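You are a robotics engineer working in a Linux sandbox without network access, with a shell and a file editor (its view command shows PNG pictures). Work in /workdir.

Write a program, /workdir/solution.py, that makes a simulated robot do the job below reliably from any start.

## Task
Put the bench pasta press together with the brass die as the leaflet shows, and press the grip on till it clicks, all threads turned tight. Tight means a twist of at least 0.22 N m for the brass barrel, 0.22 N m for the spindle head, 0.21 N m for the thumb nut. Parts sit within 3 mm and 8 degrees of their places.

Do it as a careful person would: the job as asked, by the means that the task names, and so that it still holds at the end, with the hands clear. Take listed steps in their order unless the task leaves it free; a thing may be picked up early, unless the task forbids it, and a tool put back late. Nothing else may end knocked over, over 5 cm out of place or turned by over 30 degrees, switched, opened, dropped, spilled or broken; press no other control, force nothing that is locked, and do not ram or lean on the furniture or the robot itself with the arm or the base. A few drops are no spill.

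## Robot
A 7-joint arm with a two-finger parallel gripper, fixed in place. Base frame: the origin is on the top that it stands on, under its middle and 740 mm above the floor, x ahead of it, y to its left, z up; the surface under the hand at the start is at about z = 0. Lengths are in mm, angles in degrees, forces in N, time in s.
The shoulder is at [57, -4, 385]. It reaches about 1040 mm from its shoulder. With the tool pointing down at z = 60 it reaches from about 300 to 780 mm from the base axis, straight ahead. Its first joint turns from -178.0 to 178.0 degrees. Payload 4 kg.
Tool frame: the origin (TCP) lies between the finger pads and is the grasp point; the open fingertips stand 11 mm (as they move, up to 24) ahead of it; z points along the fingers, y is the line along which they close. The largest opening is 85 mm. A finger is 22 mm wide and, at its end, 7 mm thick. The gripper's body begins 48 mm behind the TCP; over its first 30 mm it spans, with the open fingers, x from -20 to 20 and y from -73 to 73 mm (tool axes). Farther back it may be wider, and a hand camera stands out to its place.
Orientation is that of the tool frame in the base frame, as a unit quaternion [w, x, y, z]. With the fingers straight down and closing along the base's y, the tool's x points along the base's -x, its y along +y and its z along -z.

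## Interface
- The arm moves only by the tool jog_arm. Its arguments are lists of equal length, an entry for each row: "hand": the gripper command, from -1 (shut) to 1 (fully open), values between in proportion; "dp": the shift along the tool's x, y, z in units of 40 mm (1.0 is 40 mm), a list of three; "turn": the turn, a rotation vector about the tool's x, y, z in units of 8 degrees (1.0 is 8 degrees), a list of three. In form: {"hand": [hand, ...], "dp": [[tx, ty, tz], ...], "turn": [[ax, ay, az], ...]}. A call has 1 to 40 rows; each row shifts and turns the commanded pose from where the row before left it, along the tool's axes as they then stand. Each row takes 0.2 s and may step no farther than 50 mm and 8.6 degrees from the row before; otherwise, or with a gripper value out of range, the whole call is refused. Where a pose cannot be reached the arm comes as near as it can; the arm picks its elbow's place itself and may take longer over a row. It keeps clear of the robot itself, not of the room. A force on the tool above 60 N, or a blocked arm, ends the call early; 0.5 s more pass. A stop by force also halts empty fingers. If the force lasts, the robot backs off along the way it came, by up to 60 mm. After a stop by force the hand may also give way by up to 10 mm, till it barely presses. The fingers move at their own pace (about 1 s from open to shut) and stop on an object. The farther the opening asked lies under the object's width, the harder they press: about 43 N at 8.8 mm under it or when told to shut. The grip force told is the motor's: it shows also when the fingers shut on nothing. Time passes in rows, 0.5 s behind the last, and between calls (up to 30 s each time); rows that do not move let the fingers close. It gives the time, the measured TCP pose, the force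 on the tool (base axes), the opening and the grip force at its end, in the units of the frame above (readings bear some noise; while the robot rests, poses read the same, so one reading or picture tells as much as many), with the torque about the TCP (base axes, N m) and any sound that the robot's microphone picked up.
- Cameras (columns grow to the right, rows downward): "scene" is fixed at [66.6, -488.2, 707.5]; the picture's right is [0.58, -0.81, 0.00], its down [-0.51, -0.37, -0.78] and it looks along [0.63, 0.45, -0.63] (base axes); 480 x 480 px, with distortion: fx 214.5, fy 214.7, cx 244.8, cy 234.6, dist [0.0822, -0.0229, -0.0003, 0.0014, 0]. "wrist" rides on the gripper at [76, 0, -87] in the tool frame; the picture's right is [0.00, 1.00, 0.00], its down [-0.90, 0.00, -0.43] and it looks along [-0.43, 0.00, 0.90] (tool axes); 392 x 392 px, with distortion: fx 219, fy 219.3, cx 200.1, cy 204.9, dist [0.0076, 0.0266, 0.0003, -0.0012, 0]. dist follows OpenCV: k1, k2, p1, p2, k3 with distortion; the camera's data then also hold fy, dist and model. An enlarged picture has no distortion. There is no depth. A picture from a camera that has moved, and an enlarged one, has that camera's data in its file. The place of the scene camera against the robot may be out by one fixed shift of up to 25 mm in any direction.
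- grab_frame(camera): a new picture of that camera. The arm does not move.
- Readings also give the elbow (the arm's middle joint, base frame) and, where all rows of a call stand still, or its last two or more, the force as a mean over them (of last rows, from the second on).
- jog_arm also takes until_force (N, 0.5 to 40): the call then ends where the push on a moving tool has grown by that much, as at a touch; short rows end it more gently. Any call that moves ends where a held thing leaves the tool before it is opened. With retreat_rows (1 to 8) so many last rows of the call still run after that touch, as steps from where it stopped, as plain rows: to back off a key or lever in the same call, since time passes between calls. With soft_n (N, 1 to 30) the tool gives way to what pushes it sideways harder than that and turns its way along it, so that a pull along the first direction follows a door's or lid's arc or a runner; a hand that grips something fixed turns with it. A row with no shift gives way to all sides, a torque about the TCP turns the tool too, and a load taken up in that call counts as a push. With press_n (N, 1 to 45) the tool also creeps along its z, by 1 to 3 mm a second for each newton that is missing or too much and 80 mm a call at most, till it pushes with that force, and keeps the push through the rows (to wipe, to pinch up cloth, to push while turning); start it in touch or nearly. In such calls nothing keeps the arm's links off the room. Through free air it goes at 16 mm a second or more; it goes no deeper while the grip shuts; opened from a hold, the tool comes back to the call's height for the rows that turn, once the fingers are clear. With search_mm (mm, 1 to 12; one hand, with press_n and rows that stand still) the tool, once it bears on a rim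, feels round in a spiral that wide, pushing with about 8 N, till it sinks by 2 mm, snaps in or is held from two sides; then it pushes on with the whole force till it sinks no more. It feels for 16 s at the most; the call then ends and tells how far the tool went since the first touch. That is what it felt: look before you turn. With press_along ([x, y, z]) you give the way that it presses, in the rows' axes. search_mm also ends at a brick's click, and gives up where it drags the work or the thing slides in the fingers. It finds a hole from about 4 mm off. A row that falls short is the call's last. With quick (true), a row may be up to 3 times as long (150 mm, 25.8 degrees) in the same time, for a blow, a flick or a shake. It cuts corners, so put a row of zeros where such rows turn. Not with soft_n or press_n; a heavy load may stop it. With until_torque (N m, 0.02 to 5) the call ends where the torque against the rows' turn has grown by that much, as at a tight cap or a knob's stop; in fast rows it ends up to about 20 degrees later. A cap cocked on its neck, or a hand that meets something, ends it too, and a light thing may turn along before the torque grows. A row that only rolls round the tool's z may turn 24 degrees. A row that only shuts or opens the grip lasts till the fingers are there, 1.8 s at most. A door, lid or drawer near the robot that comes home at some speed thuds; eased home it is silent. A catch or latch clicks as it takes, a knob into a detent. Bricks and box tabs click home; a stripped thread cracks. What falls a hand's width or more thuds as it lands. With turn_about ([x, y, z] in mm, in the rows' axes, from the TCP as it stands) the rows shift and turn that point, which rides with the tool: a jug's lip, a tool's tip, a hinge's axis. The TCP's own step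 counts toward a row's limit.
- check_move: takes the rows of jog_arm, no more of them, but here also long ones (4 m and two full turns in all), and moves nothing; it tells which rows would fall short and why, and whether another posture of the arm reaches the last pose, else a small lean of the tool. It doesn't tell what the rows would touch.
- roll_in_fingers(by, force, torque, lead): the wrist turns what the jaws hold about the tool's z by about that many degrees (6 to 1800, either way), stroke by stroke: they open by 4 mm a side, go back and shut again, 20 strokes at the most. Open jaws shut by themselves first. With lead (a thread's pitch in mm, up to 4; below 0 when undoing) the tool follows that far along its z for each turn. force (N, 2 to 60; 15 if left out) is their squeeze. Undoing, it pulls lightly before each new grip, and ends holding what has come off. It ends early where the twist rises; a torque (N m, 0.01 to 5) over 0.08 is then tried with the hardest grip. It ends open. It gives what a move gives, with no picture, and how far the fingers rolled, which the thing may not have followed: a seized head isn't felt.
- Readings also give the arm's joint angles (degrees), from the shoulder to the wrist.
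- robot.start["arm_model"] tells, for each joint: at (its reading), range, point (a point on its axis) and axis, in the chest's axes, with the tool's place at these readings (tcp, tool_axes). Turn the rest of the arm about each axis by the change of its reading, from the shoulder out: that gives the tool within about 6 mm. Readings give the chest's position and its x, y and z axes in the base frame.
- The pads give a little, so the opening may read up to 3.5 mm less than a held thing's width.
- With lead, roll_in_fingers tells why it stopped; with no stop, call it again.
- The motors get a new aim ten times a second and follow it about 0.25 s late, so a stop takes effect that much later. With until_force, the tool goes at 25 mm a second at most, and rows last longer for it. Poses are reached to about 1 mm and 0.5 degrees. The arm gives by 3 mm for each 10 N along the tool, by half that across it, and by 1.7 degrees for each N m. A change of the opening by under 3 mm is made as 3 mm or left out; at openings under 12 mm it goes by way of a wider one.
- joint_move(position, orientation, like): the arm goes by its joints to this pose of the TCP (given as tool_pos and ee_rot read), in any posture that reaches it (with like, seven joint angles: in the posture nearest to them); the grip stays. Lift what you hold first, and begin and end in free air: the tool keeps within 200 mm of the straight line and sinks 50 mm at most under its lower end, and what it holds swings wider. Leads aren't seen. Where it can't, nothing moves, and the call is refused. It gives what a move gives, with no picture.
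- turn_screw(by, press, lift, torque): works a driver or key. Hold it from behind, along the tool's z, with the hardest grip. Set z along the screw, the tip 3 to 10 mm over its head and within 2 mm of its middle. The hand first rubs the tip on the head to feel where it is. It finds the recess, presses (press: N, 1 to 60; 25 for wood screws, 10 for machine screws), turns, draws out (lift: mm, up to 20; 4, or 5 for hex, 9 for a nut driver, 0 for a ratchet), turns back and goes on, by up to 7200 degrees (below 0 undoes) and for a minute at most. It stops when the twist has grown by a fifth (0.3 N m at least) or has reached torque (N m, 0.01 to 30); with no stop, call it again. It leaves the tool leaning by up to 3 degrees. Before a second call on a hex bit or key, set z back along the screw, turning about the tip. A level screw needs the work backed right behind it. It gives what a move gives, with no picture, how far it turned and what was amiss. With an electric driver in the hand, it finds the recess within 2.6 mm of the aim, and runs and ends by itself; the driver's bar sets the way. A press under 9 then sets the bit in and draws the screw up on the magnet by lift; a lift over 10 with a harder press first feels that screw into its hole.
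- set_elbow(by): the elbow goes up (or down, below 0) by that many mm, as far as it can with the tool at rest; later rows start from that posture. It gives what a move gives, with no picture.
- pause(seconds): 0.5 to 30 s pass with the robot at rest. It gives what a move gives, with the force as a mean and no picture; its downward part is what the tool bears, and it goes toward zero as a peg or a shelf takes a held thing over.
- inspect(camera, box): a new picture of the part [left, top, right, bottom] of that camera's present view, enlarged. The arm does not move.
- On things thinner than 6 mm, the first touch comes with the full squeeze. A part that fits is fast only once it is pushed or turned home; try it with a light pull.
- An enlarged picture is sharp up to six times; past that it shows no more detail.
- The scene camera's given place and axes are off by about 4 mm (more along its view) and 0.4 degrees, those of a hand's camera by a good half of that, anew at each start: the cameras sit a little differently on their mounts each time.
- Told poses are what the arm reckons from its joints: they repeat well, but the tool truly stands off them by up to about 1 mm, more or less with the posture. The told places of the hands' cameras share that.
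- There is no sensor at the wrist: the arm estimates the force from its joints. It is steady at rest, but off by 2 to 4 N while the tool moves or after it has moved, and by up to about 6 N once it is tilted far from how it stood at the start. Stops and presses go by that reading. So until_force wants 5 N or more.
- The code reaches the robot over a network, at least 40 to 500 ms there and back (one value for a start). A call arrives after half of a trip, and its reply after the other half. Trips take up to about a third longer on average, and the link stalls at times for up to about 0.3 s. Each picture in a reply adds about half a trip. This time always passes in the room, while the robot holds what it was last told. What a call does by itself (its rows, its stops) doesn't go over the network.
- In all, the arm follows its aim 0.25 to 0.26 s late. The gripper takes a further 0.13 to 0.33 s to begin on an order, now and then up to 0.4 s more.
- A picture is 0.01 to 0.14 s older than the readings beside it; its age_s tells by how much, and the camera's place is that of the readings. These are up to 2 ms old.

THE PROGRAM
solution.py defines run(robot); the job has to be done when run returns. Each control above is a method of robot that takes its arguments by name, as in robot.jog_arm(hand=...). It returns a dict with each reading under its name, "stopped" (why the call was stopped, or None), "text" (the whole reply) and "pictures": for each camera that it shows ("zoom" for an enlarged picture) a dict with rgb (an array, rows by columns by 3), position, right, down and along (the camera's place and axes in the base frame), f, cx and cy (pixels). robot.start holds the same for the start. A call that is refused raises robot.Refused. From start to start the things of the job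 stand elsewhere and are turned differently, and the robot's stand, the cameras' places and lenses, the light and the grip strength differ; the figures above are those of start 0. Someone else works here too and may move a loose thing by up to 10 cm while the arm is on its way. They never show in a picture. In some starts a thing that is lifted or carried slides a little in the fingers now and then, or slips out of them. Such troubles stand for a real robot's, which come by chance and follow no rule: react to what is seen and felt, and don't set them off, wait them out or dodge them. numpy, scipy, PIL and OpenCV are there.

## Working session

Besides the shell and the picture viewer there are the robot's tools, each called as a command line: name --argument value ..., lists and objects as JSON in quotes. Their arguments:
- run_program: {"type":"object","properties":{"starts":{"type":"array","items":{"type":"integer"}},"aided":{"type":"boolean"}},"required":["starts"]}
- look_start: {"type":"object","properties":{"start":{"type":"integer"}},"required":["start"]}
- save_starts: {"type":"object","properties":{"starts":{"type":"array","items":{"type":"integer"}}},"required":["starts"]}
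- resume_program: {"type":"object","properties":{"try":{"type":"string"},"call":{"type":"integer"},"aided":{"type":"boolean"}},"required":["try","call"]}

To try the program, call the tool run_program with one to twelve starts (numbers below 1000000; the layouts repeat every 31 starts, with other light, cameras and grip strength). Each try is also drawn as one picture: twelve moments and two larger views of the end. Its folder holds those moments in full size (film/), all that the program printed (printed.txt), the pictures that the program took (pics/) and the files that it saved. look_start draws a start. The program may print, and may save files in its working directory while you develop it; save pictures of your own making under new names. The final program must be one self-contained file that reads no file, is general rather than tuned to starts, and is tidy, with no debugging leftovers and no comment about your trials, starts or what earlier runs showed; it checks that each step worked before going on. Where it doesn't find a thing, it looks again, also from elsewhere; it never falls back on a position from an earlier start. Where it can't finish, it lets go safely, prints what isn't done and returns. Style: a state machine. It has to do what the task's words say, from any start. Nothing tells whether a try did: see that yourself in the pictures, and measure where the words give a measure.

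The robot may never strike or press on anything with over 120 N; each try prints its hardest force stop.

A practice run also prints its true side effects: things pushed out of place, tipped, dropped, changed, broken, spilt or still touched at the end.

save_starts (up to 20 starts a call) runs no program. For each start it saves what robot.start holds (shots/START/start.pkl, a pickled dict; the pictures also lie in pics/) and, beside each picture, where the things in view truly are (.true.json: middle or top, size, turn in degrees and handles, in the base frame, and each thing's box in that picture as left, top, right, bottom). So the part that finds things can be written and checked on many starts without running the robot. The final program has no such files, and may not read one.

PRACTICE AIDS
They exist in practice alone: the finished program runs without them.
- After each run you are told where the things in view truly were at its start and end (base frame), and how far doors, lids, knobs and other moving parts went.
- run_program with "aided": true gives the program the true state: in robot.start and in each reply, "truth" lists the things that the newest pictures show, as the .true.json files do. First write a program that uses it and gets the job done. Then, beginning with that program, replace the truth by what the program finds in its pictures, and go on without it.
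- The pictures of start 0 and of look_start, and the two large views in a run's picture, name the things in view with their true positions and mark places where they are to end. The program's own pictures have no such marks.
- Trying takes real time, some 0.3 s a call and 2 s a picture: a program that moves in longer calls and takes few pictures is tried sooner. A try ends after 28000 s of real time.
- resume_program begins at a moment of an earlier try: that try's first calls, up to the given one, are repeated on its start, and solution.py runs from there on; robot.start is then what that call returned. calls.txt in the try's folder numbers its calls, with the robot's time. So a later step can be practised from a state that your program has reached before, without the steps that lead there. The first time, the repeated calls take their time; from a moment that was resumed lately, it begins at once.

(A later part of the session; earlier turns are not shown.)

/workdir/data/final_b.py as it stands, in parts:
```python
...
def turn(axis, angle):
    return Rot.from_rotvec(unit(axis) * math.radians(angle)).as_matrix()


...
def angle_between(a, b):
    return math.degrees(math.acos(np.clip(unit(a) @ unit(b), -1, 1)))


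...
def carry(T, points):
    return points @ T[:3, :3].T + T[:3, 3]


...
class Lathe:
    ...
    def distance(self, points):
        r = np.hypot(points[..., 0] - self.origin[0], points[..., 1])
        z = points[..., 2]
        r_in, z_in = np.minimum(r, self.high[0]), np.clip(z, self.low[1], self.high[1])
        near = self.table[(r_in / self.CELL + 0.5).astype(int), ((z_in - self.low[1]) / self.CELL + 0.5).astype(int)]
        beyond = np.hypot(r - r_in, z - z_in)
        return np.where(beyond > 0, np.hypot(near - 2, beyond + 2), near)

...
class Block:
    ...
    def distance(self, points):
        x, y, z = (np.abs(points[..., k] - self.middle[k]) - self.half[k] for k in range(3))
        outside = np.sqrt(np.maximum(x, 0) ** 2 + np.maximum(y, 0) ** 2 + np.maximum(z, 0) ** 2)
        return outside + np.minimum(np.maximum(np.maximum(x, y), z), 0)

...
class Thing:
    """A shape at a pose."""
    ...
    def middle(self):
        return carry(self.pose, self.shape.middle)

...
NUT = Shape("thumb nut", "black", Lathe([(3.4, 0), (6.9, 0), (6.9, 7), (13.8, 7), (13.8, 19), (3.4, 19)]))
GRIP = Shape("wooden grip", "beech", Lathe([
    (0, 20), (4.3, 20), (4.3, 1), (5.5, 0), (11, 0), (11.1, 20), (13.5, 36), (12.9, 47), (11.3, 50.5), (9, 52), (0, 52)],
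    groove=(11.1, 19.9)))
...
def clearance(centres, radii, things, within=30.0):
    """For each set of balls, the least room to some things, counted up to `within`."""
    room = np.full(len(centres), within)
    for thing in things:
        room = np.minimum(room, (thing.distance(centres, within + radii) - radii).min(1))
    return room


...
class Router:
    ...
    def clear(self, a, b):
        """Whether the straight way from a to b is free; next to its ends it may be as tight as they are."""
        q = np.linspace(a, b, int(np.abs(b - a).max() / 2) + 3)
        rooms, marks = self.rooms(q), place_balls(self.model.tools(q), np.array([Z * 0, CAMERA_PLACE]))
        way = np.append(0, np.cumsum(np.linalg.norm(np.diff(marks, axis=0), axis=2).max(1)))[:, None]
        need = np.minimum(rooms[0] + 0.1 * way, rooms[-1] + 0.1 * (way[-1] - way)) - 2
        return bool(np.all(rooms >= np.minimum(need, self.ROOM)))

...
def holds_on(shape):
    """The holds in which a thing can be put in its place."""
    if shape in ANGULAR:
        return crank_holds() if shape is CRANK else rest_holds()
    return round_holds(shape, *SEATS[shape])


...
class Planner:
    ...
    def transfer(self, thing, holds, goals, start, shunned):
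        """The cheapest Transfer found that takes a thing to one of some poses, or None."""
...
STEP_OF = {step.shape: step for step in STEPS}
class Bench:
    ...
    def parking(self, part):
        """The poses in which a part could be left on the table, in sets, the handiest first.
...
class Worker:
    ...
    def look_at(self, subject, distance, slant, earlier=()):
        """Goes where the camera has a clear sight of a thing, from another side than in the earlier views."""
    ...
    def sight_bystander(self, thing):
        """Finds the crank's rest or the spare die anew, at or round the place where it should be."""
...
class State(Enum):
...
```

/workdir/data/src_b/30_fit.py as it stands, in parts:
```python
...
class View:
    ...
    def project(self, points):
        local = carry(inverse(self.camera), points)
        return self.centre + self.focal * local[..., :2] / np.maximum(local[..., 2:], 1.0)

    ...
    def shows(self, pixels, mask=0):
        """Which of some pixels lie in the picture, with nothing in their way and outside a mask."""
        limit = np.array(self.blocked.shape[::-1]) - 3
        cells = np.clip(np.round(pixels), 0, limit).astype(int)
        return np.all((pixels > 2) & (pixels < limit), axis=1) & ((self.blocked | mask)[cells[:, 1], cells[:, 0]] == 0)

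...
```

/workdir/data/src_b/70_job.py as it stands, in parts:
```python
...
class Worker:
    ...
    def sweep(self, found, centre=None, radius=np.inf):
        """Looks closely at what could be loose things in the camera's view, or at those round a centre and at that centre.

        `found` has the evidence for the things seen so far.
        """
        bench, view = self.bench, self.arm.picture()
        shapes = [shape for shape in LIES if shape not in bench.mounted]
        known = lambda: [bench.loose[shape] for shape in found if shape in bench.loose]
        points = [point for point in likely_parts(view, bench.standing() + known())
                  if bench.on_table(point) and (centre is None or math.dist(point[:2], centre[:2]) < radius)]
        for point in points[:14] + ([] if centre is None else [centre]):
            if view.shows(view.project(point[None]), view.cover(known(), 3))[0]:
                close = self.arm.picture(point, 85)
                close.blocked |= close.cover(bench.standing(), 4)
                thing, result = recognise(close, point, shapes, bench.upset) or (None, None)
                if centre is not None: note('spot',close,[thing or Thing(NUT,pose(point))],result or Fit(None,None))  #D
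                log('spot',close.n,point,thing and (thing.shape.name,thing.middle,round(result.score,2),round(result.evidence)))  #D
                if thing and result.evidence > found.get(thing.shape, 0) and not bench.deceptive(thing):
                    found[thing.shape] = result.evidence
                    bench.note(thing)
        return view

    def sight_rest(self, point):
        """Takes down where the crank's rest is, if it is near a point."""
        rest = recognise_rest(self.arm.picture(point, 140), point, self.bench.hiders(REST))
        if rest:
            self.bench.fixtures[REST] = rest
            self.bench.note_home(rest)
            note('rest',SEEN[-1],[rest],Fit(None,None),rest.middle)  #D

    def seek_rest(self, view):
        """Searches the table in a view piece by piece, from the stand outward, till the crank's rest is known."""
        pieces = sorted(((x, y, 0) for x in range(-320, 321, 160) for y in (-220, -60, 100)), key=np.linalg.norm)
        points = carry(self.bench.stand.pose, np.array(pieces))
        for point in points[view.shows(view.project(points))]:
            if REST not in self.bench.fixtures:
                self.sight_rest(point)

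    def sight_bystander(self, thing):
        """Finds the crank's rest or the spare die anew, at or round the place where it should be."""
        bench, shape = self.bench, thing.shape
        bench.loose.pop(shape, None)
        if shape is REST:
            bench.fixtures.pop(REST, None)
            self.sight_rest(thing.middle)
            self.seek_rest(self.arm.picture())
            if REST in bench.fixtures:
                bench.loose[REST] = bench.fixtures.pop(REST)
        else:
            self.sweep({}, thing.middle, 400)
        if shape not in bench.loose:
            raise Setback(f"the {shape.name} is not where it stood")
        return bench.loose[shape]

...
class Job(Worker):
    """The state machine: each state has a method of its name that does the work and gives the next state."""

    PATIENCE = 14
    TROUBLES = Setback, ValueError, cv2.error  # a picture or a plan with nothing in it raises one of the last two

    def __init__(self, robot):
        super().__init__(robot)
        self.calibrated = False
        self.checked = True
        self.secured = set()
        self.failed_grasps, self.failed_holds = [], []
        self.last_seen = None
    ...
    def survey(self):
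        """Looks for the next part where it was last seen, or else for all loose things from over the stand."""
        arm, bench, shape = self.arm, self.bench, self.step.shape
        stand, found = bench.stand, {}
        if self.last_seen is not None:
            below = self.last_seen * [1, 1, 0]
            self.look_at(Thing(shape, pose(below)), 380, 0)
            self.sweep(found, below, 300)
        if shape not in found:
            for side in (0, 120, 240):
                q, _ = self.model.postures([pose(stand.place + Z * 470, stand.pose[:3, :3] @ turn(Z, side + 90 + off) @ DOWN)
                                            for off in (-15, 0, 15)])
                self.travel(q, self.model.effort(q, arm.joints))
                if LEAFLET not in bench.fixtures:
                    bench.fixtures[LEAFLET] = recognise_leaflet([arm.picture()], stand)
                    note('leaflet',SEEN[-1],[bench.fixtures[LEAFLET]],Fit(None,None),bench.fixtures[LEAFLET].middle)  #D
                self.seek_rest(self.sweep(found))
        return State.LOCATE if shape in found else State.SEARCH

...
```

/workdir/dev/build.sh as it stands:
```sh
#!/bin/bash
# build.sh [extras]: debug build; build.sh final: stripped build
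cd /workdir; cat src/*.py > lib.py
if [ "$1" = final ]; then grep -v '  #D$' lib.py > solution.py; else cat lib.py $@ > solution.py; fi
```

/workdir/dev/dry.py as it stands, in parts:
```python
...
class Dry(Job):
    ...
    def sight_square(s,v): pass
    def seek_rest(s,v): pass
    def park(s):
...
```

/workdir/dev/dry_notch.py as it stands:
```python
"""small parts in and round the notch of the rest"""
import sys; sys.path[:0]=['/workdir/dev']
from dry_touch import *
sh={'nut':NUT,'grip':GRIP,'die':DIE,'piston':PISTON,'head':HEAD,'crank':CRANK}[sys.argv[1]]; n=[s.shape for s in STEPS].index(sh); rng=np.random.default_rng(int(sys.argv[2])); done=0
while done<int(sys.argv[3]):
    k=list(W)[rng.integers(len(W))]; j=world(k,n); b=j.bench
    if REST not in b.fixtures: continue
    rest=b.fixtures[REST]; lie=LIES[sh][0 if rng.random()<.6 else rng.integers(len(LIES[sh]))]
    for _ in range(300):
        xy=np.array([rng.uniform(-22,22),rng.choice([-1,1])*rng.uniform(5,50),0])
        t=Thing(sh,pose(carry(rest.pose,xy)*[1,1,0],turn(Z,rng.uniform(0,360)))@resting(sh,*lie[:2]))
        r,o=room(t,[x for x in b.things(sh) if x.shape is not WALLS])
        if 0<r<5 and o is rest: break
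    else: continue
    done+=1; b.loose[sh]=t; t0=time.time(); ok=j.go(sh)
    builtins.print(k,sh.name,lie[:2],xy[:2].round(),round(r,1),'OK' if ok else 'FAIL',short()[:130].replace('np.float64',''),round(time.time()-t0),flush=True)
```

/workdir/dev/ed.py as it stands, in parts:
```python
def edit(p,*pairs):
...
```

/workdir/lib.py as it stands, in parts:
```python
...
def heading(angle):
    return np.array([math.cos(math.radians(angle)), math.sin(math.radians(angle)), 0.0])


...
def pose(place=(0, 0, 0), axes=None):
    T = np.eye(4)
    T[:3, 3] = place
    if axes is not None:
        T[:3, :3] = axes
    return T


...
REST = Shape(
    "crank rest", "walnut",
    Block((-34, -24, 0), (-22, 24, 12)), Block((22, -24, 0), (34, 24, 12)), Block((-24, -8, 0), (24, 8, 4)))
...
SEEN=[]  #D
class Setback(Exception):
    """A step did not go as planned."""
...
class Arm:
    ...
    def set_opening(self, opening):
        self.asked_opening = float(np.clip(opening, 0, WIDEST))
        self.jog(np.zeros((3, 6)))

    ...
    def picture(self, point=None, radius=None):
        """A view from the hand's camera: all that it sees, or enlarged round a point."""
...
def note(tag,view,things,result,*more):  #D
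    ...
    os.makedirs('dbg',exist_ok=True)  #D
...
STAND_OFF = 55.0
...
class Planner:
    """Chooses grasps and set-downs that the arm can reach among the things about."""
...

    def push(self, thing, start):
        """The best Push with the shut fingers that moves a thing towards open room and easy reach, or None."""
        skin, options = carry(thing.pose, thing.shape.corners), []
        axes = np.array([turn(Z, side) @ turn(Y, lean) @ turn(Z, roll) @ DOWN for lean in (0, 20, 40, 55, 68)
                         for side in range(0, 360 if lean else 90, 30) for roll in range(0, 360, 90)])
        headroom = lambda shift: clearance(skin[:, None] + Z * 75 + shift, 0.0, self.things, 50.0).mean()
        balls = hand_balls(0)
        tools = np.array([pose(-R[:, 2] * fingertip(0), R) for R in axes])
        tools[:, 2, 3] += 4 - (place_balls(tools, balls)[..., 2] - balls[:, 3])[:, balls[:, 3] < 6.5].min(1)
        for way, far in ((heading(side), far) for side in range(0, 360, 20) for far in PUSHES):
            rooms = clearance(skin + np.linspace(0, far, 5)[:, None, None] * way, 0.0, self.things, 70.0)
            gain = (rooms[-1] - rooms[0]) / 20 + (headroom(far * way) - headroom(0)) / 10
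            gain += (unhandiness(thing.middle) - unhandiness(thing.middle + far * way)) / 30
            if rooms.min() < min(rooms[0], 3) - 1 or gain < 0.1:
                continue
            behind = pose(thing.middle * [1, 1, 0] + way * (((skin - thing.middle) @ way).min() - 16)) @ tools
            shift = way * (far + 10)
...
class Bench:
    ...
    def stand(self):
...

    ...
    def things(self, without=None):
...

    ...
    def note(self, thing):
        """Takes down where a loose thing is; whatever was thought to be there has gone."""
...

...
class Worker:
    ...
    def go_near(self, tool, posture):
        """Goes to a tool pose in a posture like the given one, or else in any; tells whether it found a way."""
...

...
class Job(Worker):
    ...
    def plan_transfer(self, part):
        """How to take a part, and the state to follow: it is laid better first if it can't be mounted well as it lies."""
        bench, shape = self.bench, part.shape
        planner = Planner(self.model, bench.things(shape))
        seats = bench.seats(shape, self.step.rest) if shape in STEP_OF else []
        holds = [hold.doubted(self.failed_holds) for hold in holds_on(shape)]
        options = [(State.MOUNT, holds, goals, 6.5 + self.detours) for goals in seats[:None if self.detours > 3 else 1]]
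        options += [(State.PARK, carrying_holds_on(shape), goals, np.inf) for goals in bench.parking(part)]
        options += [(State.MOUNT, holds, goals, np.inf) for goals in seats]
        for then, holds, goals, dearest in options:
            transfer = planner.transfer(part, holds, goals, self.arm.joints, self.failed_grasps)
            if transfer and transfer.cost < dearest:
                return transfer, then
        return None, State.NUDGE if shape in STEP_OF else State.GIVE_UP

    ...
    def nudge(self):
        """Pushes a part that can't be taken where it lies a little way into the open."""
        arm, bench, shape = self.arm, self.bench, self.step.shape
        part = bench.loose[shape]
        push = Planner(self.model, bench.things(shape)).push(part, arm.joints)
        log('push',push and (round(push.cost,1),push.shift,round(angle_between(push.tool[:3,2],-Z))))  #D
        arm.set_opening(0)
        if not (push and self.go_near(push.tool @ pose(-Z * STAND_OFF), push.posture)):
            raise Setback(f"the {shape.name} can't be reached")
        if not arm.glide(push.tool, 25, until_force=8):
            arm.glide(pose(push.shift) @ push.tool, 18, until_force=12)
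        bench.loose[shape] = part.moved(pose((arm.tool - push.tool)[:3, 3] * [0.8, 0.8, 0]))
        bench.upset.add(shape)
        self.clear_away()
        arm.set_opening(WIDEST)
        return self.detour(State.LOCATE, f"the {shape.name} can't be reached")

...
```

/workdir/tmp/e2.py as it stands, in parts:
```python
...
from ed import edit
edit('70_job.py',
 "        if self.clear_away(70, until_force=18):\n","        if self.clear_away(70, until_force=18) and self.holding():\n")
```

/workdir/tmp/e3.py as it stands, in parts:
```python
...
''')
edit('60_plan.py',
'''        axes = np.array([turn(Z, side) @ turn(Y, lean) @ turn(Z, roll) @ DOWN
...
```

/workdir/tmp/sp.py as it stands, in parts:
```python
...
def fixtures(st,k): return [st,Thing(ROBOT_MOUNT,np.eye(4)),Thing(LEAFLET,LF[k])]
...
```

View /workdir/tmp/m.png

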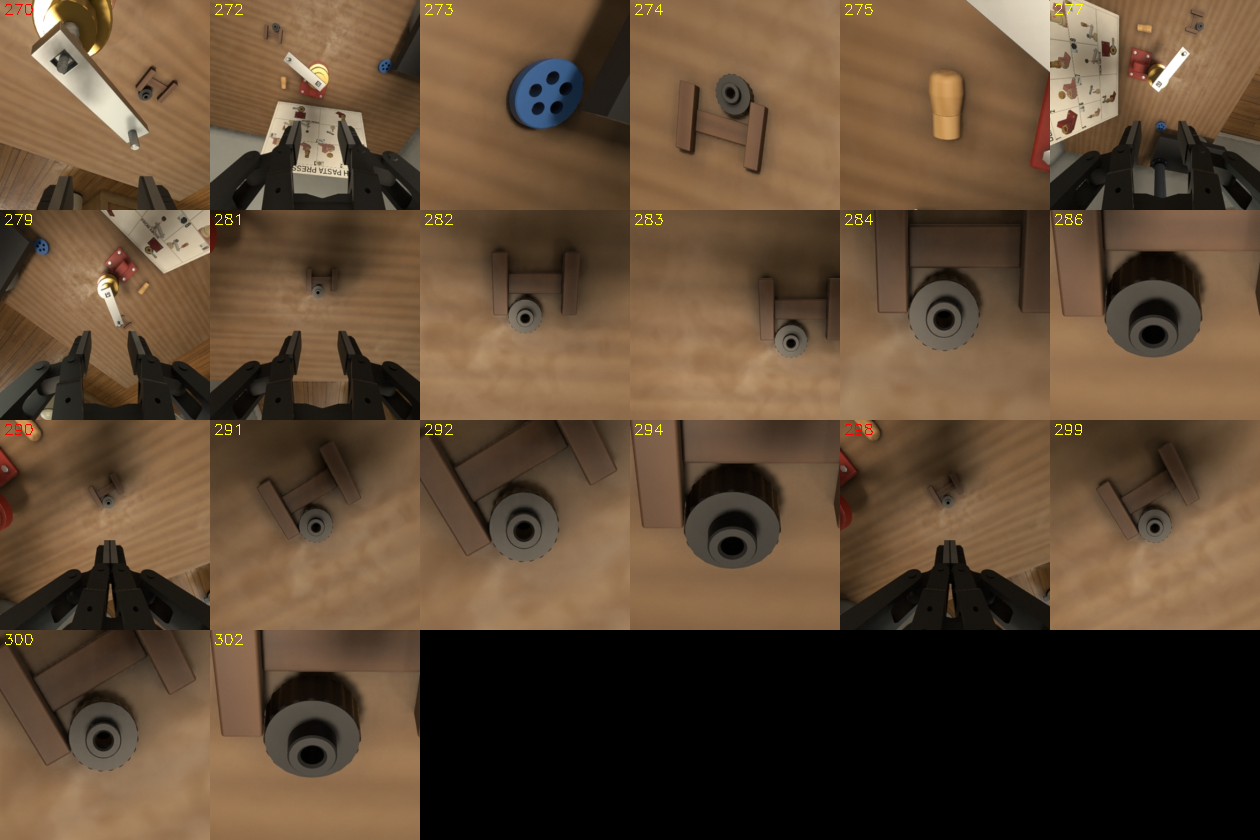

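```bash
cd /workdir && sed -n 255,272p runs/054_start196/calls.txt | tr '\n' ';'; echo; python - <<'E'
import sys; sys.path.insert(0,'dev')
from ed import edit
edit('60_plan.py',
'''    def push(self, thing, start):
        """The best Push with the shut fingers that moves a thing towards open room and easy reach, or None."""''',
'''    def push(self, thing, start, height):
        """The best Push with the shut fingertips at a height that moves a thing towards open room and easy reach, or None."""''',
"tools[:, 2, 3] += 4 - (place_balls","tools[:, 2, 3] += height - (place_balls")
edit('70_job.py',
'''        """Pushes a part that can't be taken where it lies a little way into the open."""''',
'''        """Pushes a part that can't be taken where it lies a little way into the open: at its foot, or else over low things."""''',
'''        push = Planner(self.model, bench.things(shape)).push(part, arm.joints)
''','''        planner = Planner(self.model, bench.things(shape))
        push = planner.push(part, arm.joints, 4) or planner.push(part, arm.joints, REST.height + 3)
''',
'''        arm.set_opening(0)
        if not (push and self.go_near(push.tool @ pose(-Z * STAND_OFF), push.posture)):
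            raise Setback(f"the {shape.name} can't be reached")
''','''        if push is None:
            raise Setback(f"the {shape.name} can't be reached")
        arm.set_opening(0)
        if not self.go_near(push.tool @ pose(-Z * STAND_OFF), push.posture):
            raise Setback(f"there is no free way to the {shape.name}")
''')
E
cat src/*.py > lib.py; grep -n "^LIES" -A12 src/35_find.py; python dev/seq.py 054_start196 250 270 6 210
sed -i 's/lie=LIES\[sh\]\[0 if rng.random()<.6 else rng.integers(len(LIES\[sh\]))\]/lie=LIES[sh][rng.integers(len(LIES[sh]))]/; s/rng.uniform(5,50)/rng.uniform(5,34)/' dev/dry_notch.py
export OMP_NUM_THREADS=1 OPENBLAS_NUM_THREADS=1; (timeout 540 python dev/dry_notch.py nut 2 22 > tmp/n0.txt 2>&1 &  timeout 540 python dev/dry_notch.py nut 3 22 > tmp/n1.txt 2>&1; wait); cat tmp/n0.txt tmp/n1.txt | grep -v "(0, 0).* OK \[M"
```

```text
255 738.0 s inspect;256 740.8 s joint_move;257 741.1 s inspect;258 744.9 s jog_arm;259 747.1 s joint_move;260 747.4 s inspect;261 748.6 s jog_arm;262 751.0 s jog_arm;263 752.9 s jog_arm;264 756.0 s jog_arm;265 758.7 s pause;266 760.5 s jog_arm;267 762.6 s joint_move;268 765.2 s joint_move;269 766.6 s joint_move;270 766.8 s inspect;271 777.0 s joint_move;272 777.2 s inspect;
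143:LIES = {
144-    DIE: [(0, 0, 1), (180, 0, 1), (97, 0, 24)],
145-    SPARE_DIE: [(0, 0, 1)],
146-    BARREL: [(96.9, 0, 36), (0, 0, 1), (180, 0, 1)],
147-    PISTON: [(0, 0, 1), (90, 0, 24), (123, 0, 24)],
148-    HEAD: [(111.1, 0, 36), (0, 0, 1)],
149-    CRANK: [(0, 0, 36), (0, 90, 36), (0, -90, 36), (-10, 180, 36)],
150-    NUT: [(0, 0, 1), (180, 0, 1), (90, 0, 18), (45, 0, 18)],
151-    GRIP: [(86, 0, 24), (0, 0, 1), (180, 0, 1)]}
152-
153-
154-def settle(thing, views, reach, hiders=()):
155-    """Fits a thing that lies on the table; gives it at its measured pose, and the Fit.
22 thumb nut (180, 0) [ 7. 23.] 0.7 OK <((-1.7), 20)> [P2.7/50/130] >89 [M2.7/20/70] 47
18 thumb nut (45, 0) [-4. 22.] 1.4 OK [M4.0/35/10] 10
19 thumb nut (180, 0) [-3. 23.] 1.1 OK <((-1.9), 20)> [P2.7/50/130] >89 [M2.7/20/70] 50
9 thumb nut (90, 0) [  5. -18.] 1.1 OK <((-2.5), 20)> [M2.3/50/40] 26
22 thumb nut (90, 0) [ 13. -33.] 3.4 OK [M3.0/25/70] 12
26 thumb nut (45, 0) [13. 31.] 1.7 OK [M2.3/45/0] 7
8 thumb nut (90, 0) [-12.  27.] 1.2 OK [M3.2/18/80] 8
2 thumb nut (90, 0) [-10.  19.] 1.0 OK [M3.4/20/70] 7
30 thumb nut (180, 0) [ 1. 24.] 2.4 OK <((-1.4), 20)> [P2.7/50/130] >89 [M2.3/30/60] 47
4 thumb nut (180, 0) [-5. 26.] 3.6 OK <((-1.7), 20)> [P2.7/50/130] >90 [M2.5/30/60] 31
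13 thumb nut (45, 0) [ 2. 19.] 0.9 OK [M2.5/17/30] 6
23 thumb nut (45, 0) [  7. -30.] 1.9 OK <((-1.8), 20)> [M2.0/15/30] 18
25 thumb nut (90, 0) [ 8. 27.] 4.2 OK [M2.9/33/60] 6
20 thumb nut (45, 0) [ 5. 25.] 2.9 OK [M3.1/21/40] 6
16 thumb nut (90, 0) [ -1. -18.] 2.8 OK <((-1.8), 20)> [M2.7/20/70] 19
17 thumb nut (45, 0) [ -9. -30.] 2.4 OK [M2.2/17/30] 6
26 thumb nut (90, 0) [11. 27.] 0.3 OK [M4.5/30/60] 6
29 thumb nut (45, 0) [ 5. 23.] 2.5 OK [M2.5/5/40] 8
13 thumb nut (45, 0) [-6. 22.] 1.4 OK [M3.6/5/50] 7
23 thumb nut (90, 0) [  2. -21.] 0.3 OK [M4.3/25/70] 6
12 thumb nut (90, 0) [-8. 24.] 3.9 OK [M6.2/0/90] 8
10 thumb nut (45, 0) [ -1. -21.] 2.5 OK [M2.7/21/40] 7
30 thumb nut (90, 0) [-15. -31.] 0.8 OK [M3.2/18/80] 7
4 thumb nut (90, 0) [  3. -20.] 0.7 OK [M3.2/33/60] 8
17 thumb nut (180, 0) [-7. 26.] 0.9 OK <((-2.1), 20)> [P2.6/50/130] >89 [M2.7/20/70] 45
30 thumb nut (180, 0) [  8. -28.] 0.9 OK [P3.4/10/170] >180 [P2.8/60/120] >89 [M2.3/60/30] 37
19 thumb nut (180, 0) [  5. -29.] 4.0 OK [P4.3/40/140] >180 [P2.9/60/120] >89 [M2.4/50/40] 39
0 thumb nut (90, 0) [  5. -26.] 3.7 OK [M3.9/25/70] 7
```

View /workdir/tmp/m.png

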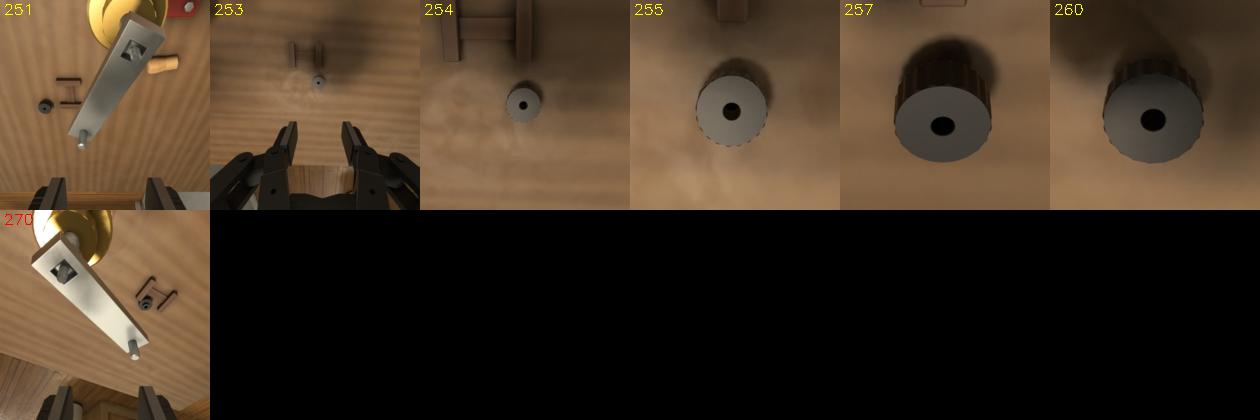

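```bash
cd /workdir && grep -c OK tmp/n0.txt tmp/n1.txt; grep -c FAIL tmp/n0.txt tmp/n1.txt
cat > dev/t_notch.py <<'E'


import zlib
class Notch(Job):
    """turns the nut over, sets the rest round it, then lets the job get it out again"""
    PATIENCE = 12
    step = property(lambda s: STEP_OF[NUT])
    subject = property(lambda s: REST if s.phase == 'rest' else NUT)
    def __init__(self, robot):
        super().__init__(robot)
        self.rng = np.random.default_rng(zlib.crc32(robot.start['pictures']['wrist']['rgb'].tobytes())); self.phase = 'flip'
        self.want = 180 if self.rng.random() < .65 else 90; self.goals = None
    def truth(self):
        for v in SEEN[::-1]:
            t = getattr(v, 'truth', {}).get(NUT.name)
            if t: return t['centre'], t['tilt']
    def take(self):
        b = self.bench
        if self.phase == 'flip' and abs(angle_between(b.loose[NUT].axis, Z) - self.want) < 20:
            self.phase = 'rest'; self.home = b.homes[REST]; nut = b.loose[NUT]
            for _ in range(500):
                yaw = self.rng.uniform(0, 360); R = turn(Z, yaw)
                g = Thing(REST, pose(nut.middle * [1, 1, 0] - R @ np.array([self.rng.uniform(-6, 6), self.rng.uniform(20, 27), 0]), R))
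                if 3 < g.distance(carry(nut.pose, NUT.corners), 9).min() < 4.5 and clearance(carry(g.pose, REST.corners)[None], 0., [t for t in b.things(REST) if t is not nut])[0] > 20: break
            b.homes = {REST: g}; self.look_at(self.home, 240, 25); self.sight_bystander(self.home)
        if self.phase == 'out': print(round(self.arm.reading['t']), 'nut', self.truth(), 'est', b.loose[NUT].middle.round(), round(angle_between(b.loose[NUT].axis, Z)))
        return super().take()
    def plan_transfer(self, part):
        self.goals = None
        if self.phase == 'flip':
            sets = self.bench.parking(part)
            for goals in ([sets[3], sets[2]] if self.want == 180 else [sets[2]]):
                t = Planner(self.model, self.bench.things(NUT)).transfer(part, holds_on(NUT), goals, self.arm.joints, self.failed_grasps)
                if t:
                    self.goals = goals; return t, State.PARK
        t, then = super().plan_transfer(part)
        if self.phase == 'out': print('  ->', then.name)
        return t, then
    def park(self):
        b, keep = self.bench, self.bench.parking
        if self.goals is not None: b.parking = lambda p: [self.goals]
        try: r = super().park()
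        finally: b.parking = keep
        if self.phase == 'rest':
            self.phase = 'out'; self.setbacks.clear(); b.fixtures[REST] = b.loose.pop(REST); b.homes = {REST: self.home}; b.fallen = True
            return State.LOCATE
        return r
    def mount(self):
        print('nut held for mounting'); super().park()
        self.phase = 'rest'; self.secured.add(GRIP); self.next_task = lambda: State.TIDY if self.bench.homes else State.FINISH
        self.park = super().park; self.goals = None
        return State.TIDY
def run(robot):
    Notch(robot).run()
E
dev/build.sh dev/t_notch.py
```

```text
tmp/n0.txt:22
tmp/n1.txt:22
tmp/n0.txt:0
tmp/n1.txt:0
```

run_program --starts '[10,4,13,25,19]' --aided true

```text
start 10: the program ran to its end; ended at 516 s after 336 calls; force stops 0; side effects: bp rest was pushed out of place; picture: runs/055_start10/film.png
truly, at the start (base frame, mm): brass die middle [38.0, 371.0, 9.0], turned -16.0 degrees; piston middle [383.0, 233.0, 21.0], turned -15.0 degrees; crank arm middle [727.0, 143.0, 14.0], turned -77.0 degrees; brass barrel middle [162.0, 311.0, 33.0], turned 25.0 degrees; spindle head middle [473.0, 252.0, 19.0], turned -118.0 degrees; thumb nut middle [620.0, 159.0, 10.0], turned -179.0 degrees; wooden grip middle [524.0, 389.0, 13.0], turned 98.0 degrees; crank rest middle [592.0, 215.0, 6.0], turned 0.0 degrees
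truly, at the end (base frame, mm): brass die middle [38.0, 371.0, 9.0], turned -16.0 degrees; piston middle [383.0, 233.0, 21.0], turned -15.0 degrees; crank arm middle [727.0, 143.0, 14.0], turned -77.0 degrees; brass barrel middle [162.0, 311.0, 33.0], turned 25.0 degrees; spindle head middle [473.0, 252.0, 19.0], turned -118.0 degrees; thumb nut middle [592.0, 140.0, 11.0], turned -142.0 degrees; wooden grip middle [524.0, 389.0, 13.0], turned 98.0 degrees; crank rest middle [507.0, 25.0, 6.0], turned 75.0 degrees
220 nut None est [531.  19.  10.] 180
  -> NUDGE
265 nut None est [552.  23.  10.] 180
  -> PARK
317 nut ([599.0, 143.0, 14.0], 90) est [598. 143.  14.] 90
  -> MOUNT
nut held for mounting
353 174 TIDY the crank rest is not where it stood
371 188 TIDY the crank rest is not where it stood
380 202 TIDY the crank rest is not where it stood
392 214 TIDY the crank rest is not where it stood
409 228 TIDY the crank rest is not where it stood
417 242 TIDY the crank rest is not where it stood
430 254 TIDY the crank rest is not where it stood
448 268 TIDY the crank rest is not where it stood
456 282 TIDY the crank rest is not where it stood
468 294 TIDY the crank rest is not where it stood
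487 308 TIDY the crank rest is not where it stood
496 322 TIDY the crank rest is not where it stood
508 335 TIDY the crank rest is not where it stood
Not done: brass die, brass barrel, piston, spindle head, crank arm, thumb nut; the crank rest is not where it stood.

start 4: the program ran to its end; ended at 495 s after 339 calls; force stops 0; side effects: bp rest was pushed out of place; picture: runs/055_start4/film.png
truly, at the start (base frame, mm): brass die middle [471.0, -283.0, 9.0], turned -79.0 degrees; piston middle [319.0, 273.0, 21.0], turned 58.0 degrees; crank arm middle [574.0, 52.0, 14.0], turned 140.0 degrees; brass barrel middle [253.0, 171.0, 33.0], turned 142.0 degrees; spindle head middle [633.0, -144.0, 19.0], turned -44.0 degrees; thumb nut middle [375.0, -47.0, 10.0], turned 77.0 degrees; wooden grip middle [684.0, -227.0, 13.0], turned -139.0 degrees; leaflet middle [669.0, 191.0, 133.0], turned -42.0 degrees; crank rest middle [571.0, -266.0, 6.0], turned -45.0 degrees; blue die middle [233.0, 64.0, 9.0], turned -45.0 degrees
truly, at the end (base frame, mm): brass die middle [471.0, -283.0, 9.0], turned -79.0 degrees; piston middle [319.0, 273.0, 21.0], turned 58.0 degrees; crank arm middle [574.0, 52.0, 14.0], turned 140.0 degrees; brass barrel middle [253.0, 171.0, 33.0], turned 142.0 degrees; spindle head middle [633.0, -144.0, 19.0], turned -44.0 degrees; thumb nut middle [368.0, -169.0, 10.0], turned -131.0 degrees; wooden grip middle [684.0, -227.0, 13.0], turned -139.0 degrees; crank rest middle [287.0, -306.0, 6.0], turned -56.0 degrees
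147 67 TAKE the thumb nut has been moved
246 nut None est [ 307. -290.    9.] 180
  -> NUDGE
285 nut ([340.0, -264.0, 10.0], 180) est [ 340. -263.    9.] 180
  -> PARK
328 nut ([364.0, -168.0, 14.0], 90) est [ 364. -168.   14.] 90
  -> MOUNT
nut held for mounting
374 185 TIDY the crank rest is not where it stood
384 198 TIDY the crank rest is not where it stood
393 211 TIDY the crank rest is not where it stood
403 223 TIDY the crank rest is not where it stood
412 236 TIDY the crank rest is not where it stood
422 249 TIDY the crank rest is not where it stood
432 261 TIDY the crank rest is not where it stood
441 274 TIDY the crank rest is not where it stood
450 287 TIDY the crank rest is not where it stood
460 299 TIDY the crank rest is not where it stood
469 312 TIDY the crank rest is not where it stood
479 325 TIDY the crank rest is not where it stood
489 337 TIDY the crank rest is not where it stood
Not done: brass die, brass barrel, piston, spindle head, crank arm, thumb nut; the crank rest is not where it stood.

start 13: the program ran to its end; ended at 272 s after 140 calls; force stops 0; side effects: none; picture: runs/055_start13/film.png
truly, at the start (base frame, mm): brass die middle [340.0, 154.0, 9.0], turned 4.0 degrees; piston middle [220.0, 204.0, 21.0], turned 0.0 degrees; crank arm middle [624.0, 235.0, 14.0], turned 166.0 degrees; brass barrel middle [317.0, 6.0, 33.0], turned 68.0 degrees; spindle head middle [679.0, 358.0, 19.0], turned -154.0 degrees; thumb nut middle [499.0, 161.0, 10.0], turned 174.0 degrees; wooden grip middle [761.0, 161.0, 13.0], turned 89.0 degrees; crank rest middle [592.0, 115.0, 6.0], turned 0.0 degrees; leaflet middle [394.0, 507.0, 133.0], turned 2.0 degrees
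truly, at the end (base frame, mm): brass die middle [340.0, 154.0, 9.0], turned 4.0 degrees; piston middle [220.0, 204.0, 21.0], turned 0.0 degrees; crank arm middle [624.0, 235.0, 14.0], turned 166.0 degrees; brass barrel middle [317.0, 6.0, 33.0], turned 68.0 degrees; spindle head middle [679.0, 358.0, 19.0], turned -154.0 degrees; thumb nut middle [531.0, 100.0, 10.0], turned -142.0 degrees; wooden grip middle [761.0, 161.0, 13.0], turned 89.0 degrees; crank rest middle [593.0, 116.0, 6.0], turned 0.0 degrees
165 nut ([500.0, -50.0, 14.0], 90) est [499. -50.  14.] 90
  -> NUDGE
204 nut ([486.0, -18.0, 10.0], 0) est [485. -18.  10.] 1
  -> MOUNT
nut held for mounting
The press is together: its threads are tight and the grip has clicked on.

start 25: the program ran to its end; ended at 600 s after 334 calls; force stops 0; side effects: bp rest was pushed out of place; picture: runs/055_start25/film.png
truly, at the start (base frame, mm): brass die middle [216.0, 339.0, 9.0], turned -122.0 degrees; piston middle [311.0, -105.0, 21.0], turned 141.0 degrees; crank arm middle [568.0, -133.0, 14.0], turned 45.0 degrees; brass barrel middle [362.0, -7.0, 33.0], turned 84.0 degrees; spindle head middle [440.0, -103.0, 19.0], turned -147.0 degrees; thumb nut middle [618.0, -267.0, 10.0], turned -31.0 degrees; wooden grip middle [713.0, -249.0, 13.0], turned 132.0 degrees; leaflet middle [558.0, 284.0, 133.0], turned -47.0 degrees; crank rest middle [500.0, -196.0, 6.0], turned -45.0 degrees
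truly, at the end (base frame, mm): brass die middle [216.0, 339.0, 9.0], turned -122.0 degrees; piston middle [311.0, -105.0, 21.0], turned 141.0 degrees; crank arm middle [568.0, -133.0, 14.0], turned 45.0 degrees; brass barrel middle [362.0, -7.0, 33.0], turned 84.0 degrees; spindle head middle [440.0, -103.0, 19.0], turned -147.0 degrees; thumb nut middle [531.0, -331.0, 11.0], turned -9.0 degrees; wooden grip middle [713.0, -249.0, 13.0], turned 132.0 degrees; crank rest middle [343.0, -356.0, 6.0], turned -110.0 degrees
249 nut ([367.0, -364.0, 10.0], 180) est [ 367. -365.    9.] 180
  -> NUDGE
294 nut ([367.0, -364.0, 10.0], 180) est [ 415. -389.    9.] 180
  -> PARK
358 nut ([528.0, -330.0, 14.0], 90) est [ 528. -330.   14.] 90
  -> MOUNT
nut held for mounting
398 176 TIDY the crank rest is not where it stood
414 190 TIDY the crank rest is not where it stood
430 203 TIDY the crank rest is not where it stood
446 216 TIDY the crank rest is not where it stood
462 229 TIDY the crank rest is not where it stood
477 242 TIDY the crank rest is not where it stood
493 255 TIDY the crank rest is not where it stood
509 268 TIDY the crank rest is not where it stood
524 281 TIDY the crank rest is not where it stood
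540 294 TIDY the crank rest is not where it stood
556 307 TIDY the crank rest is not where it stood
571 320 TIDY the crank rest is not where it stood
587 333 TIDY the crank rest is not where it stood
Not done: brass die, brass barrel, piston, spindle head, crank arm, thumb nut; the crank rest is not where it stood.

start 19: the program crashed; ended at 302 s after 146 calls; force stops 0; side effects: bp rest was pushed out of place; picture: runs/055_start19/film.png
truly, at the start (base frame, mm): brass die middle [108.0, 317.0, 9.0], turned -95.0 degrees; piston middle [344.0, 159.0, 21.0], turned 115.0 degrees; crank arm middle [619.0, 274.0, 14.0], turned -90.0 degrees; brass barrel middle [222.0, 265.0, 33.0], turned 16.0 degrees; spindle head middle [556.0, 343.0, 19.0], turned 77.0 degrees; thumb nut middle [487.0, 239.0, 10.0], turned -166.0 degrees; wooden grip middle [494.0, 163.0, 13.0], turned 150.0 degrees; leaflet middle [346.0, 548.0, 133.0], turned -5.0 degrees; crank rest middle [592.0, 165.0, 6.0], turned 0.0 degrees
truly, at the end (base frame, mm): 
116 49 TAKE the thumb nut has left the fingers
204 94 TAKE the thumb nut has been moved
289 137 PARK the arm was stopped on its way: the held thing left the tool; the commanded pose is now the measured one
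Traceback (most recent call last):
  File "solution.py", line 2521, in run
    Notch(robot).run()
    ~~~~~~~~~~~~~~~~^^
  File "solution.py", line 2028, in run
    state = getattr(self, state.name.lower())()
  File "solution.py", line 2494, in take
    return super().take()
           ~~~~~~~~~~~~^^
  File "solution.py", line 2200, in take
    part = bench.loose[shape]
           ~~~~~~~~~~~^^^^^^^
KeyError: <<run_path>.Shape object at 0x7f67bf53f020>
```

```bash
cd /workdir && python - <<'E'
import sys; sys.path.insert(0,'dev')
from ed import edit
edit('70_job.py',
('''    def seek_rest(self, view):''','''    def sight_bystander'''),
'''    def seek_rest(self, view, points):
        """Searches round those of some points that a view shows, one by one, till the crank's rest is known."""
        for point in points[view.shows(view.project(points))]:
            if REST not in self.bench.fixtures:
                self.sight_rest(point)

''',
'''            self.sight_rest(thing.middle)
            self.seek_rest(self.arm.picture())
''','''            rings = [heading(side) * far for far, step in ((0, 360), (150, 60), (280, 30)) for side in range(0, 360, step)]
            self.seek_rest(self.arm.picture(), thing.middle + rings)
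''',
'''        stand, found = bench.stand, {}
''','''        stand, found = bench.stand, {}
        pieces = sorted(((x, y, 0) for x in range(-320, 321, 160) for y in (-220, -60, 100)), key=np.linalg.norm)
''',
"self.seek_rest(self.sweep(found))","self.seek_rest(self.sweep(found), carry(stand.pose, np.array(pieces)))",
"known = lambda: [bench.loose[shape] for shape in found if shape in bench.loose]","known = lambda: [bench.loose[shape] for shape in found]",
'''                    bench.note(thing)
''','''                    bench.note(thing)
                    for gone in found.keys() - bench.loose.keys():
                        del found[gone]
''',
"TROUBLES = Setback, ValueError, cv2.error  # a picture or a plan with nothing in it raises one of the last two",
"TROUBLES = Setback, ValueError, LookupError, cv2.error  # a picture or a plan with nothing in it raises one of the last three")
E
sed -i 's/def seek_rest(s,v): pass/def seek_rest(s,v,p): pass/' dev/dry.py
python - <<'E'
p='/workdir/dev/t_notch.py'; s=open(p).read()
s=s.replace("        if self.phase == 'out': print(round","        if self.phase == 'rest' and REST not in b.loose: self.look_at(self.home, 380, 25); self.sight_bystander(self.home)\n        if self.phase == 'out': print(round")
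open(p,'w').write(s)
E
dev/build.sh dev/t_notch.py; grep -n "def shows" -A10 src/30_fit.py src/10_shapes.py src/35_find.py | head -24
```

```text
src/30_fit.py:48:    def shows(self, pixels, mask=0):
src/30_fit.py-49-        """Which of some pixels lie in the picture, with nothing in their way and outside a mask."""
src/30_fit.py-50-        limit = np.array(self.blocked.shape[::-1]) - 3
src/30_fit.py-51-        cells = np.clip(np.round(pixels), 0, limit).astype(int)
src/30_fit.py-52-        return np.all((pixels > 2) & (pixels < limit), axis=1) & ((self.blocked | mask)[cells[:, 1], cells[:, 0]] == 0)
src/30_fit.py-53-
src/30_fit.py-54-    def share_shown(self, thing):
src/30_fit.py-55-        return self.shows(self.project(carry(thing.pose, thing.shape.corners))).mean()
src/30_fit.py-56-
src/30_fit.py-57-    def slopes(self, blur):
src/30_fit.py-58-        """The colour gradients along x and y, in units of the picture's usual gradient."""
--
src/35_find.py:325:def shows_white(piston, view, hiders):
src/35_find.py-326-    """Whether a view has the piston's colour at its top, where an empty barrel would show brass."""
src/35_find.py-327-    circles = [heading(side) * r + Z * z for side in range(0, 360, 20) for r, z in ((5, 42), (15, 20))]
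src/35_find.py-328-    points = carry(piston.pose, np.array(circles))
src/35_find.py-329-    pixels = view.project(points[in_sight(points, view.eye, hiders)])
src/35_find.py-330-    columns, rows = np.round(pixels[view.shows(pixels)]).astype(int).T
src/35_find.py-331-    _, green, blue = view.rgb[rows, columns].T + 8.0
src/35_find.py-332-    return np.sum(green < 1.5 * blue) > len(rows) / 2
src/35_find.py-333-
src/35_find.py-334-
src/35_find.py-335-def measure_mounted(part, views, hiders):
```

run_program --starts '[10,4,25,19]' --aided true

```text
start 10: the program ran to its end; ended at 511 s after 321 calls; force stops 0; side effects: none; picture: runs/056_start10/film.png
truly, at the start (base frame, mm): brass die middle [38.0, 371.0, 9.0], turned -16.0 degrees; piston middle [383.0, 233.0, 21.0], turned -15.0 degrees; crank arm middle [727.0, 143.0, 14.0], turned -77.0 degrees; brass barrel middle [162.0, 311.0, 33.0], turned 25.0 degrees; spindle head middle [473.0, 252.0, 19.0], turned -118.0 degrees; thumb nut middle [620.0, 159.0, 10.0], turned -179.0 degrees; wooden grip middle [524.0, 389.0, 13.0], turned 98.0 degrees; crank rest middle [592.0, 215.0, 6.0], turned 0.0 degrees
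truly, at the end (base frame, mm): brass die middle [38.0, 371.0, 9.0], turned -16.0 degrees; piston middle [383.0, 233.0, 21.0], turned -15.0 degrees; crank arm middle [727.0, 143.0, 14.0], turned -77.0 degrees; brass barrel middle [162.0, 311.0, 33.0], turned 25.0 degrees; spindle head middle [473.0, 252.0, 19.0], turned -118.0 degrees; thumb nut middle [591.0, 140.0, 11.0], turned 173.0 degrees; wooden grip middle [524.0, 389.0, 13.0], turned 98.0 degrees; crank rest middle [591.0, 215.0, 6.0], turned 0.0 degrees
220 nut None est [529.  18.  10.] 180
  -> NUDGE
264 nut ([552.0, 22.0, 10.0], 180) est [551.  22.   9.] 180
  -> PARK
314 nut ([592.0, 141.0, 14.0], 90) est [591. 140.  14.] 90
  -> MOUNT
nut held for mounting
350 181 TIDY the crank rest is not where it stood
374 207 TIDY the crank rest is not where it stood
399 235 TIDY the crank rest is not where it stood
412 253 TIDY the crank rest is not where it stood
445 273 TIDY the crank rest is not where it stood
455 290 TIDY the crank rest is not where it stood
The press is together: its threads are tight and the grip has clicked on.

start 4: the program ran to its end; ended at 425 s after 213 calls; force stops 0; side effects: none; picture: runs/056_start4/film.png
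truly, at the start (base frame, mm): brass die middle [471.0, -283.0, 9.0], turned -79.0 degrees; piston middle [319.0, 273.0, 21.0], turned 58.0 degrees; crank arm middle [574.0, 52.0, 14.0], turned 140.0 degrees; brass barrel middle [253.0, 171.0, 33.0], turned 142.0 degrees; spindle head middle [633.0, -144.0, 19.0], turned -44.0 degrees; thumb nut middle [375.0, -47.0, 10.0], turned 77.0 degrees; wooden grip middle [684.0, -227.0, 13.0], turned -139.0 degrees; leaflet middle [669.0, 191.0, 133.0], turned -42.0 degrees; crank rest middle [571.0, -266.0, 6.0], turned -45.0 degrees; blue die middle [233.0, 64.0, 9.0], turned -45.0 degrees
truly, at the end (base frame, mm): brass die middle [471.0, -283.0, 9.0], turned -79.0 degrees; piston middle [319.0, 273.0, 21.0], turned 58.0 degrees; crank arm middle [574.0, 52.0, 14.0], turned 140.0 degrees; brass barrel middle [253.0, 171.0, 33.0], turned 142.0 degrees; spindle head middle [633.0, -144.0, 19.0], turned -44.0 degrees; thumb nut middle [367.0, -169.0, 10.0], turned -44.0 degrees; wooden grip middle [684.0, -227.0, 13.0], turned -139.0 degrees; crank rest middle [570.0, -266.0, 6.0], turned -45.0 degrees; leaflet middle [669.0, 191.0, 133.0], turned -42.0 degrees
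148 67 TAKE the thumb nut has been moved
251 nut ([304.0, -276.0, 10.0], 180) est [ 304. -275.    9.] 180
  -> NUDGE
289 nut ([304.0, -276.0, 10.0], 180) est [ 335. -246.    9.] 180
  -> PARK
338 nut ([371.0, -170.0, 14.0], 90) est [ 370. -170.   14.] 90
  -> MOUNT
nut held for mounting
The press is together: its threads are tight and the grip has clicked on.

start 25: the program ran to its end; ended at 558 s after 246 calls; force stops 0; side effects: none; picture: runs/056_start25/film.png
truly, at the start (base frame, mm): brass die middle [216.0, 339.0, 9.0], turned -122.0 degrees; piston middle [311.0, -105.0, 21.0], turned 141.0 degrees; crank arm middle [568.0, -133.0, 14.0], turned 45.0 degrees; brass barrel middle [362.0, -7.0, 33.0], turned 84.0 degrees; spindle head middle [440.0, -103.0, 19.0], turned -147.0 degrees; thumb nut middle [618.0, -267.0, 10.0], turned -31.0 degrees; wooden grip middle [713.0, -249.0, 13.0], turned 132.0 degrees; leaflet middle [558.0, 284.0, 133.0], turned -47.0 degrees; crank rest middle [500.0, -196.0, 6.0], turned -45.0 degrees
truly, at the end (base frame, mm): brass die middle [216.0, 339.0, 9.0], turned -122.0 degrees; piston middle [311.0, -105.0, 21.0], turned 141.0 degrees; crank arm middle [568.0, -133.0, 14.0], turned 45.0 degrees; brass barrel middle [362.0, -7.0, 33.0], turned 84.0 degrees; spindle head middle [440.0, -103.0, 19.0], turned -147.0 degrees; thumb nut middle [536.0, -332.0, 11.0], turned -82.0 degrees; wooden grip middle [713.0, -249.0, 13.0], turned 132.0 degrees; crank rest middle [500.0, -197.0, 6.0], turned -45.0 degrees; leaflet middle [558.0, 284.0, 133.0], turned -47.0 degrees
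196 80 PARK the arm was stopped on its way: the held thing left the tool; the commanded pose is now the measured one
368 nut ([385.0, -354.0, 10.0], 180) est [ 385. -355.    9.] 180
  -> NUDGE
411 nut ([433.0, -379.0, 10.0], 180) est [ 433. -380.    9.] 180
  -> PARK
467 nut ([535.0, -331.0, 14.0], 90) est [ 534. -332.   14.] 90
  -> MOUNT
nut held for mounting
The press is together: its threads are tight and the grip has clicked on.

start 19: the program ran to its end; ended at 457 s after 238 calls; force stops 0; side effects: none; picture: runs/056_start19/film.png
truly, at the start (base frame, mm): brass die middle [108.0, 317.0, 9.0], turned -95.0 degrees; piston middle [344.0, 159.0, 21.0], turned 115.0 degrees; crank arm middle [619.0, 274.0, 14.0], turned -90.0 degrees; brass barrel middle [222.0, 265.0, 33.0], turned 16.0 degrees; spindle head middle [556.0, 343.0, 19.0], turned 77.0 degrees; thumb nut middle [487.0, 239.0, 10.0], turned -166.0 degrees; wooden grip middle [494.0, 163.0, 13.0], turned 150.0 degrees; leaflet middle [346.0, 548.0, 133.0], turned -5.0 degrees; crank rest middle [592.0, 165.0, 6.0], turned 0.0 degrees
truly, at the end (base frame, mm): brass die middle [108.0, 317.0, 9.0], turned -95.0 degrees; piston middle [344.0, 159.0, 21.0], turned 115.0 degrees; crank arm middle [619.0, 274.0, 14.0], turned -90.0 degrees; brass barrel middle [222.0, 265.0, 33.0], turned 16.0 degrees; spindle head middle [556.0, 343.0, 19.0], turned 77.0 degrees; thumb nut middle [440.0, -30.0, 10.0], turned -22.0 degrees; wooden grip middle [453.0, 84.0, 13.0], turned -82.0 degrees; crank rest middle [593.0, 166.0, 6.0], turned 0.0 degrees; leaflet middle [346.0, 548.0, 133.0], turned -5.0 degrees
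233 nut ([592.0, -30.0, 10.0], 180) est [592. -31.   9.] 180
  -> NUDGE
274 nut ([589.0, -84.0, 10.0], 180) est [589. -85.   9.] 180
  -> PARK
329 nut ([444.0, -31.0, 14.0], 90) est [444. -32.  14.] 90
  -> MOUNT
nut held for mounting
369 181 TIDY the crank rest is not where it stood
397 203 TIDY the crank rest is not where it stood
The press is together: its threads are tight and the grip has clicked on.
```

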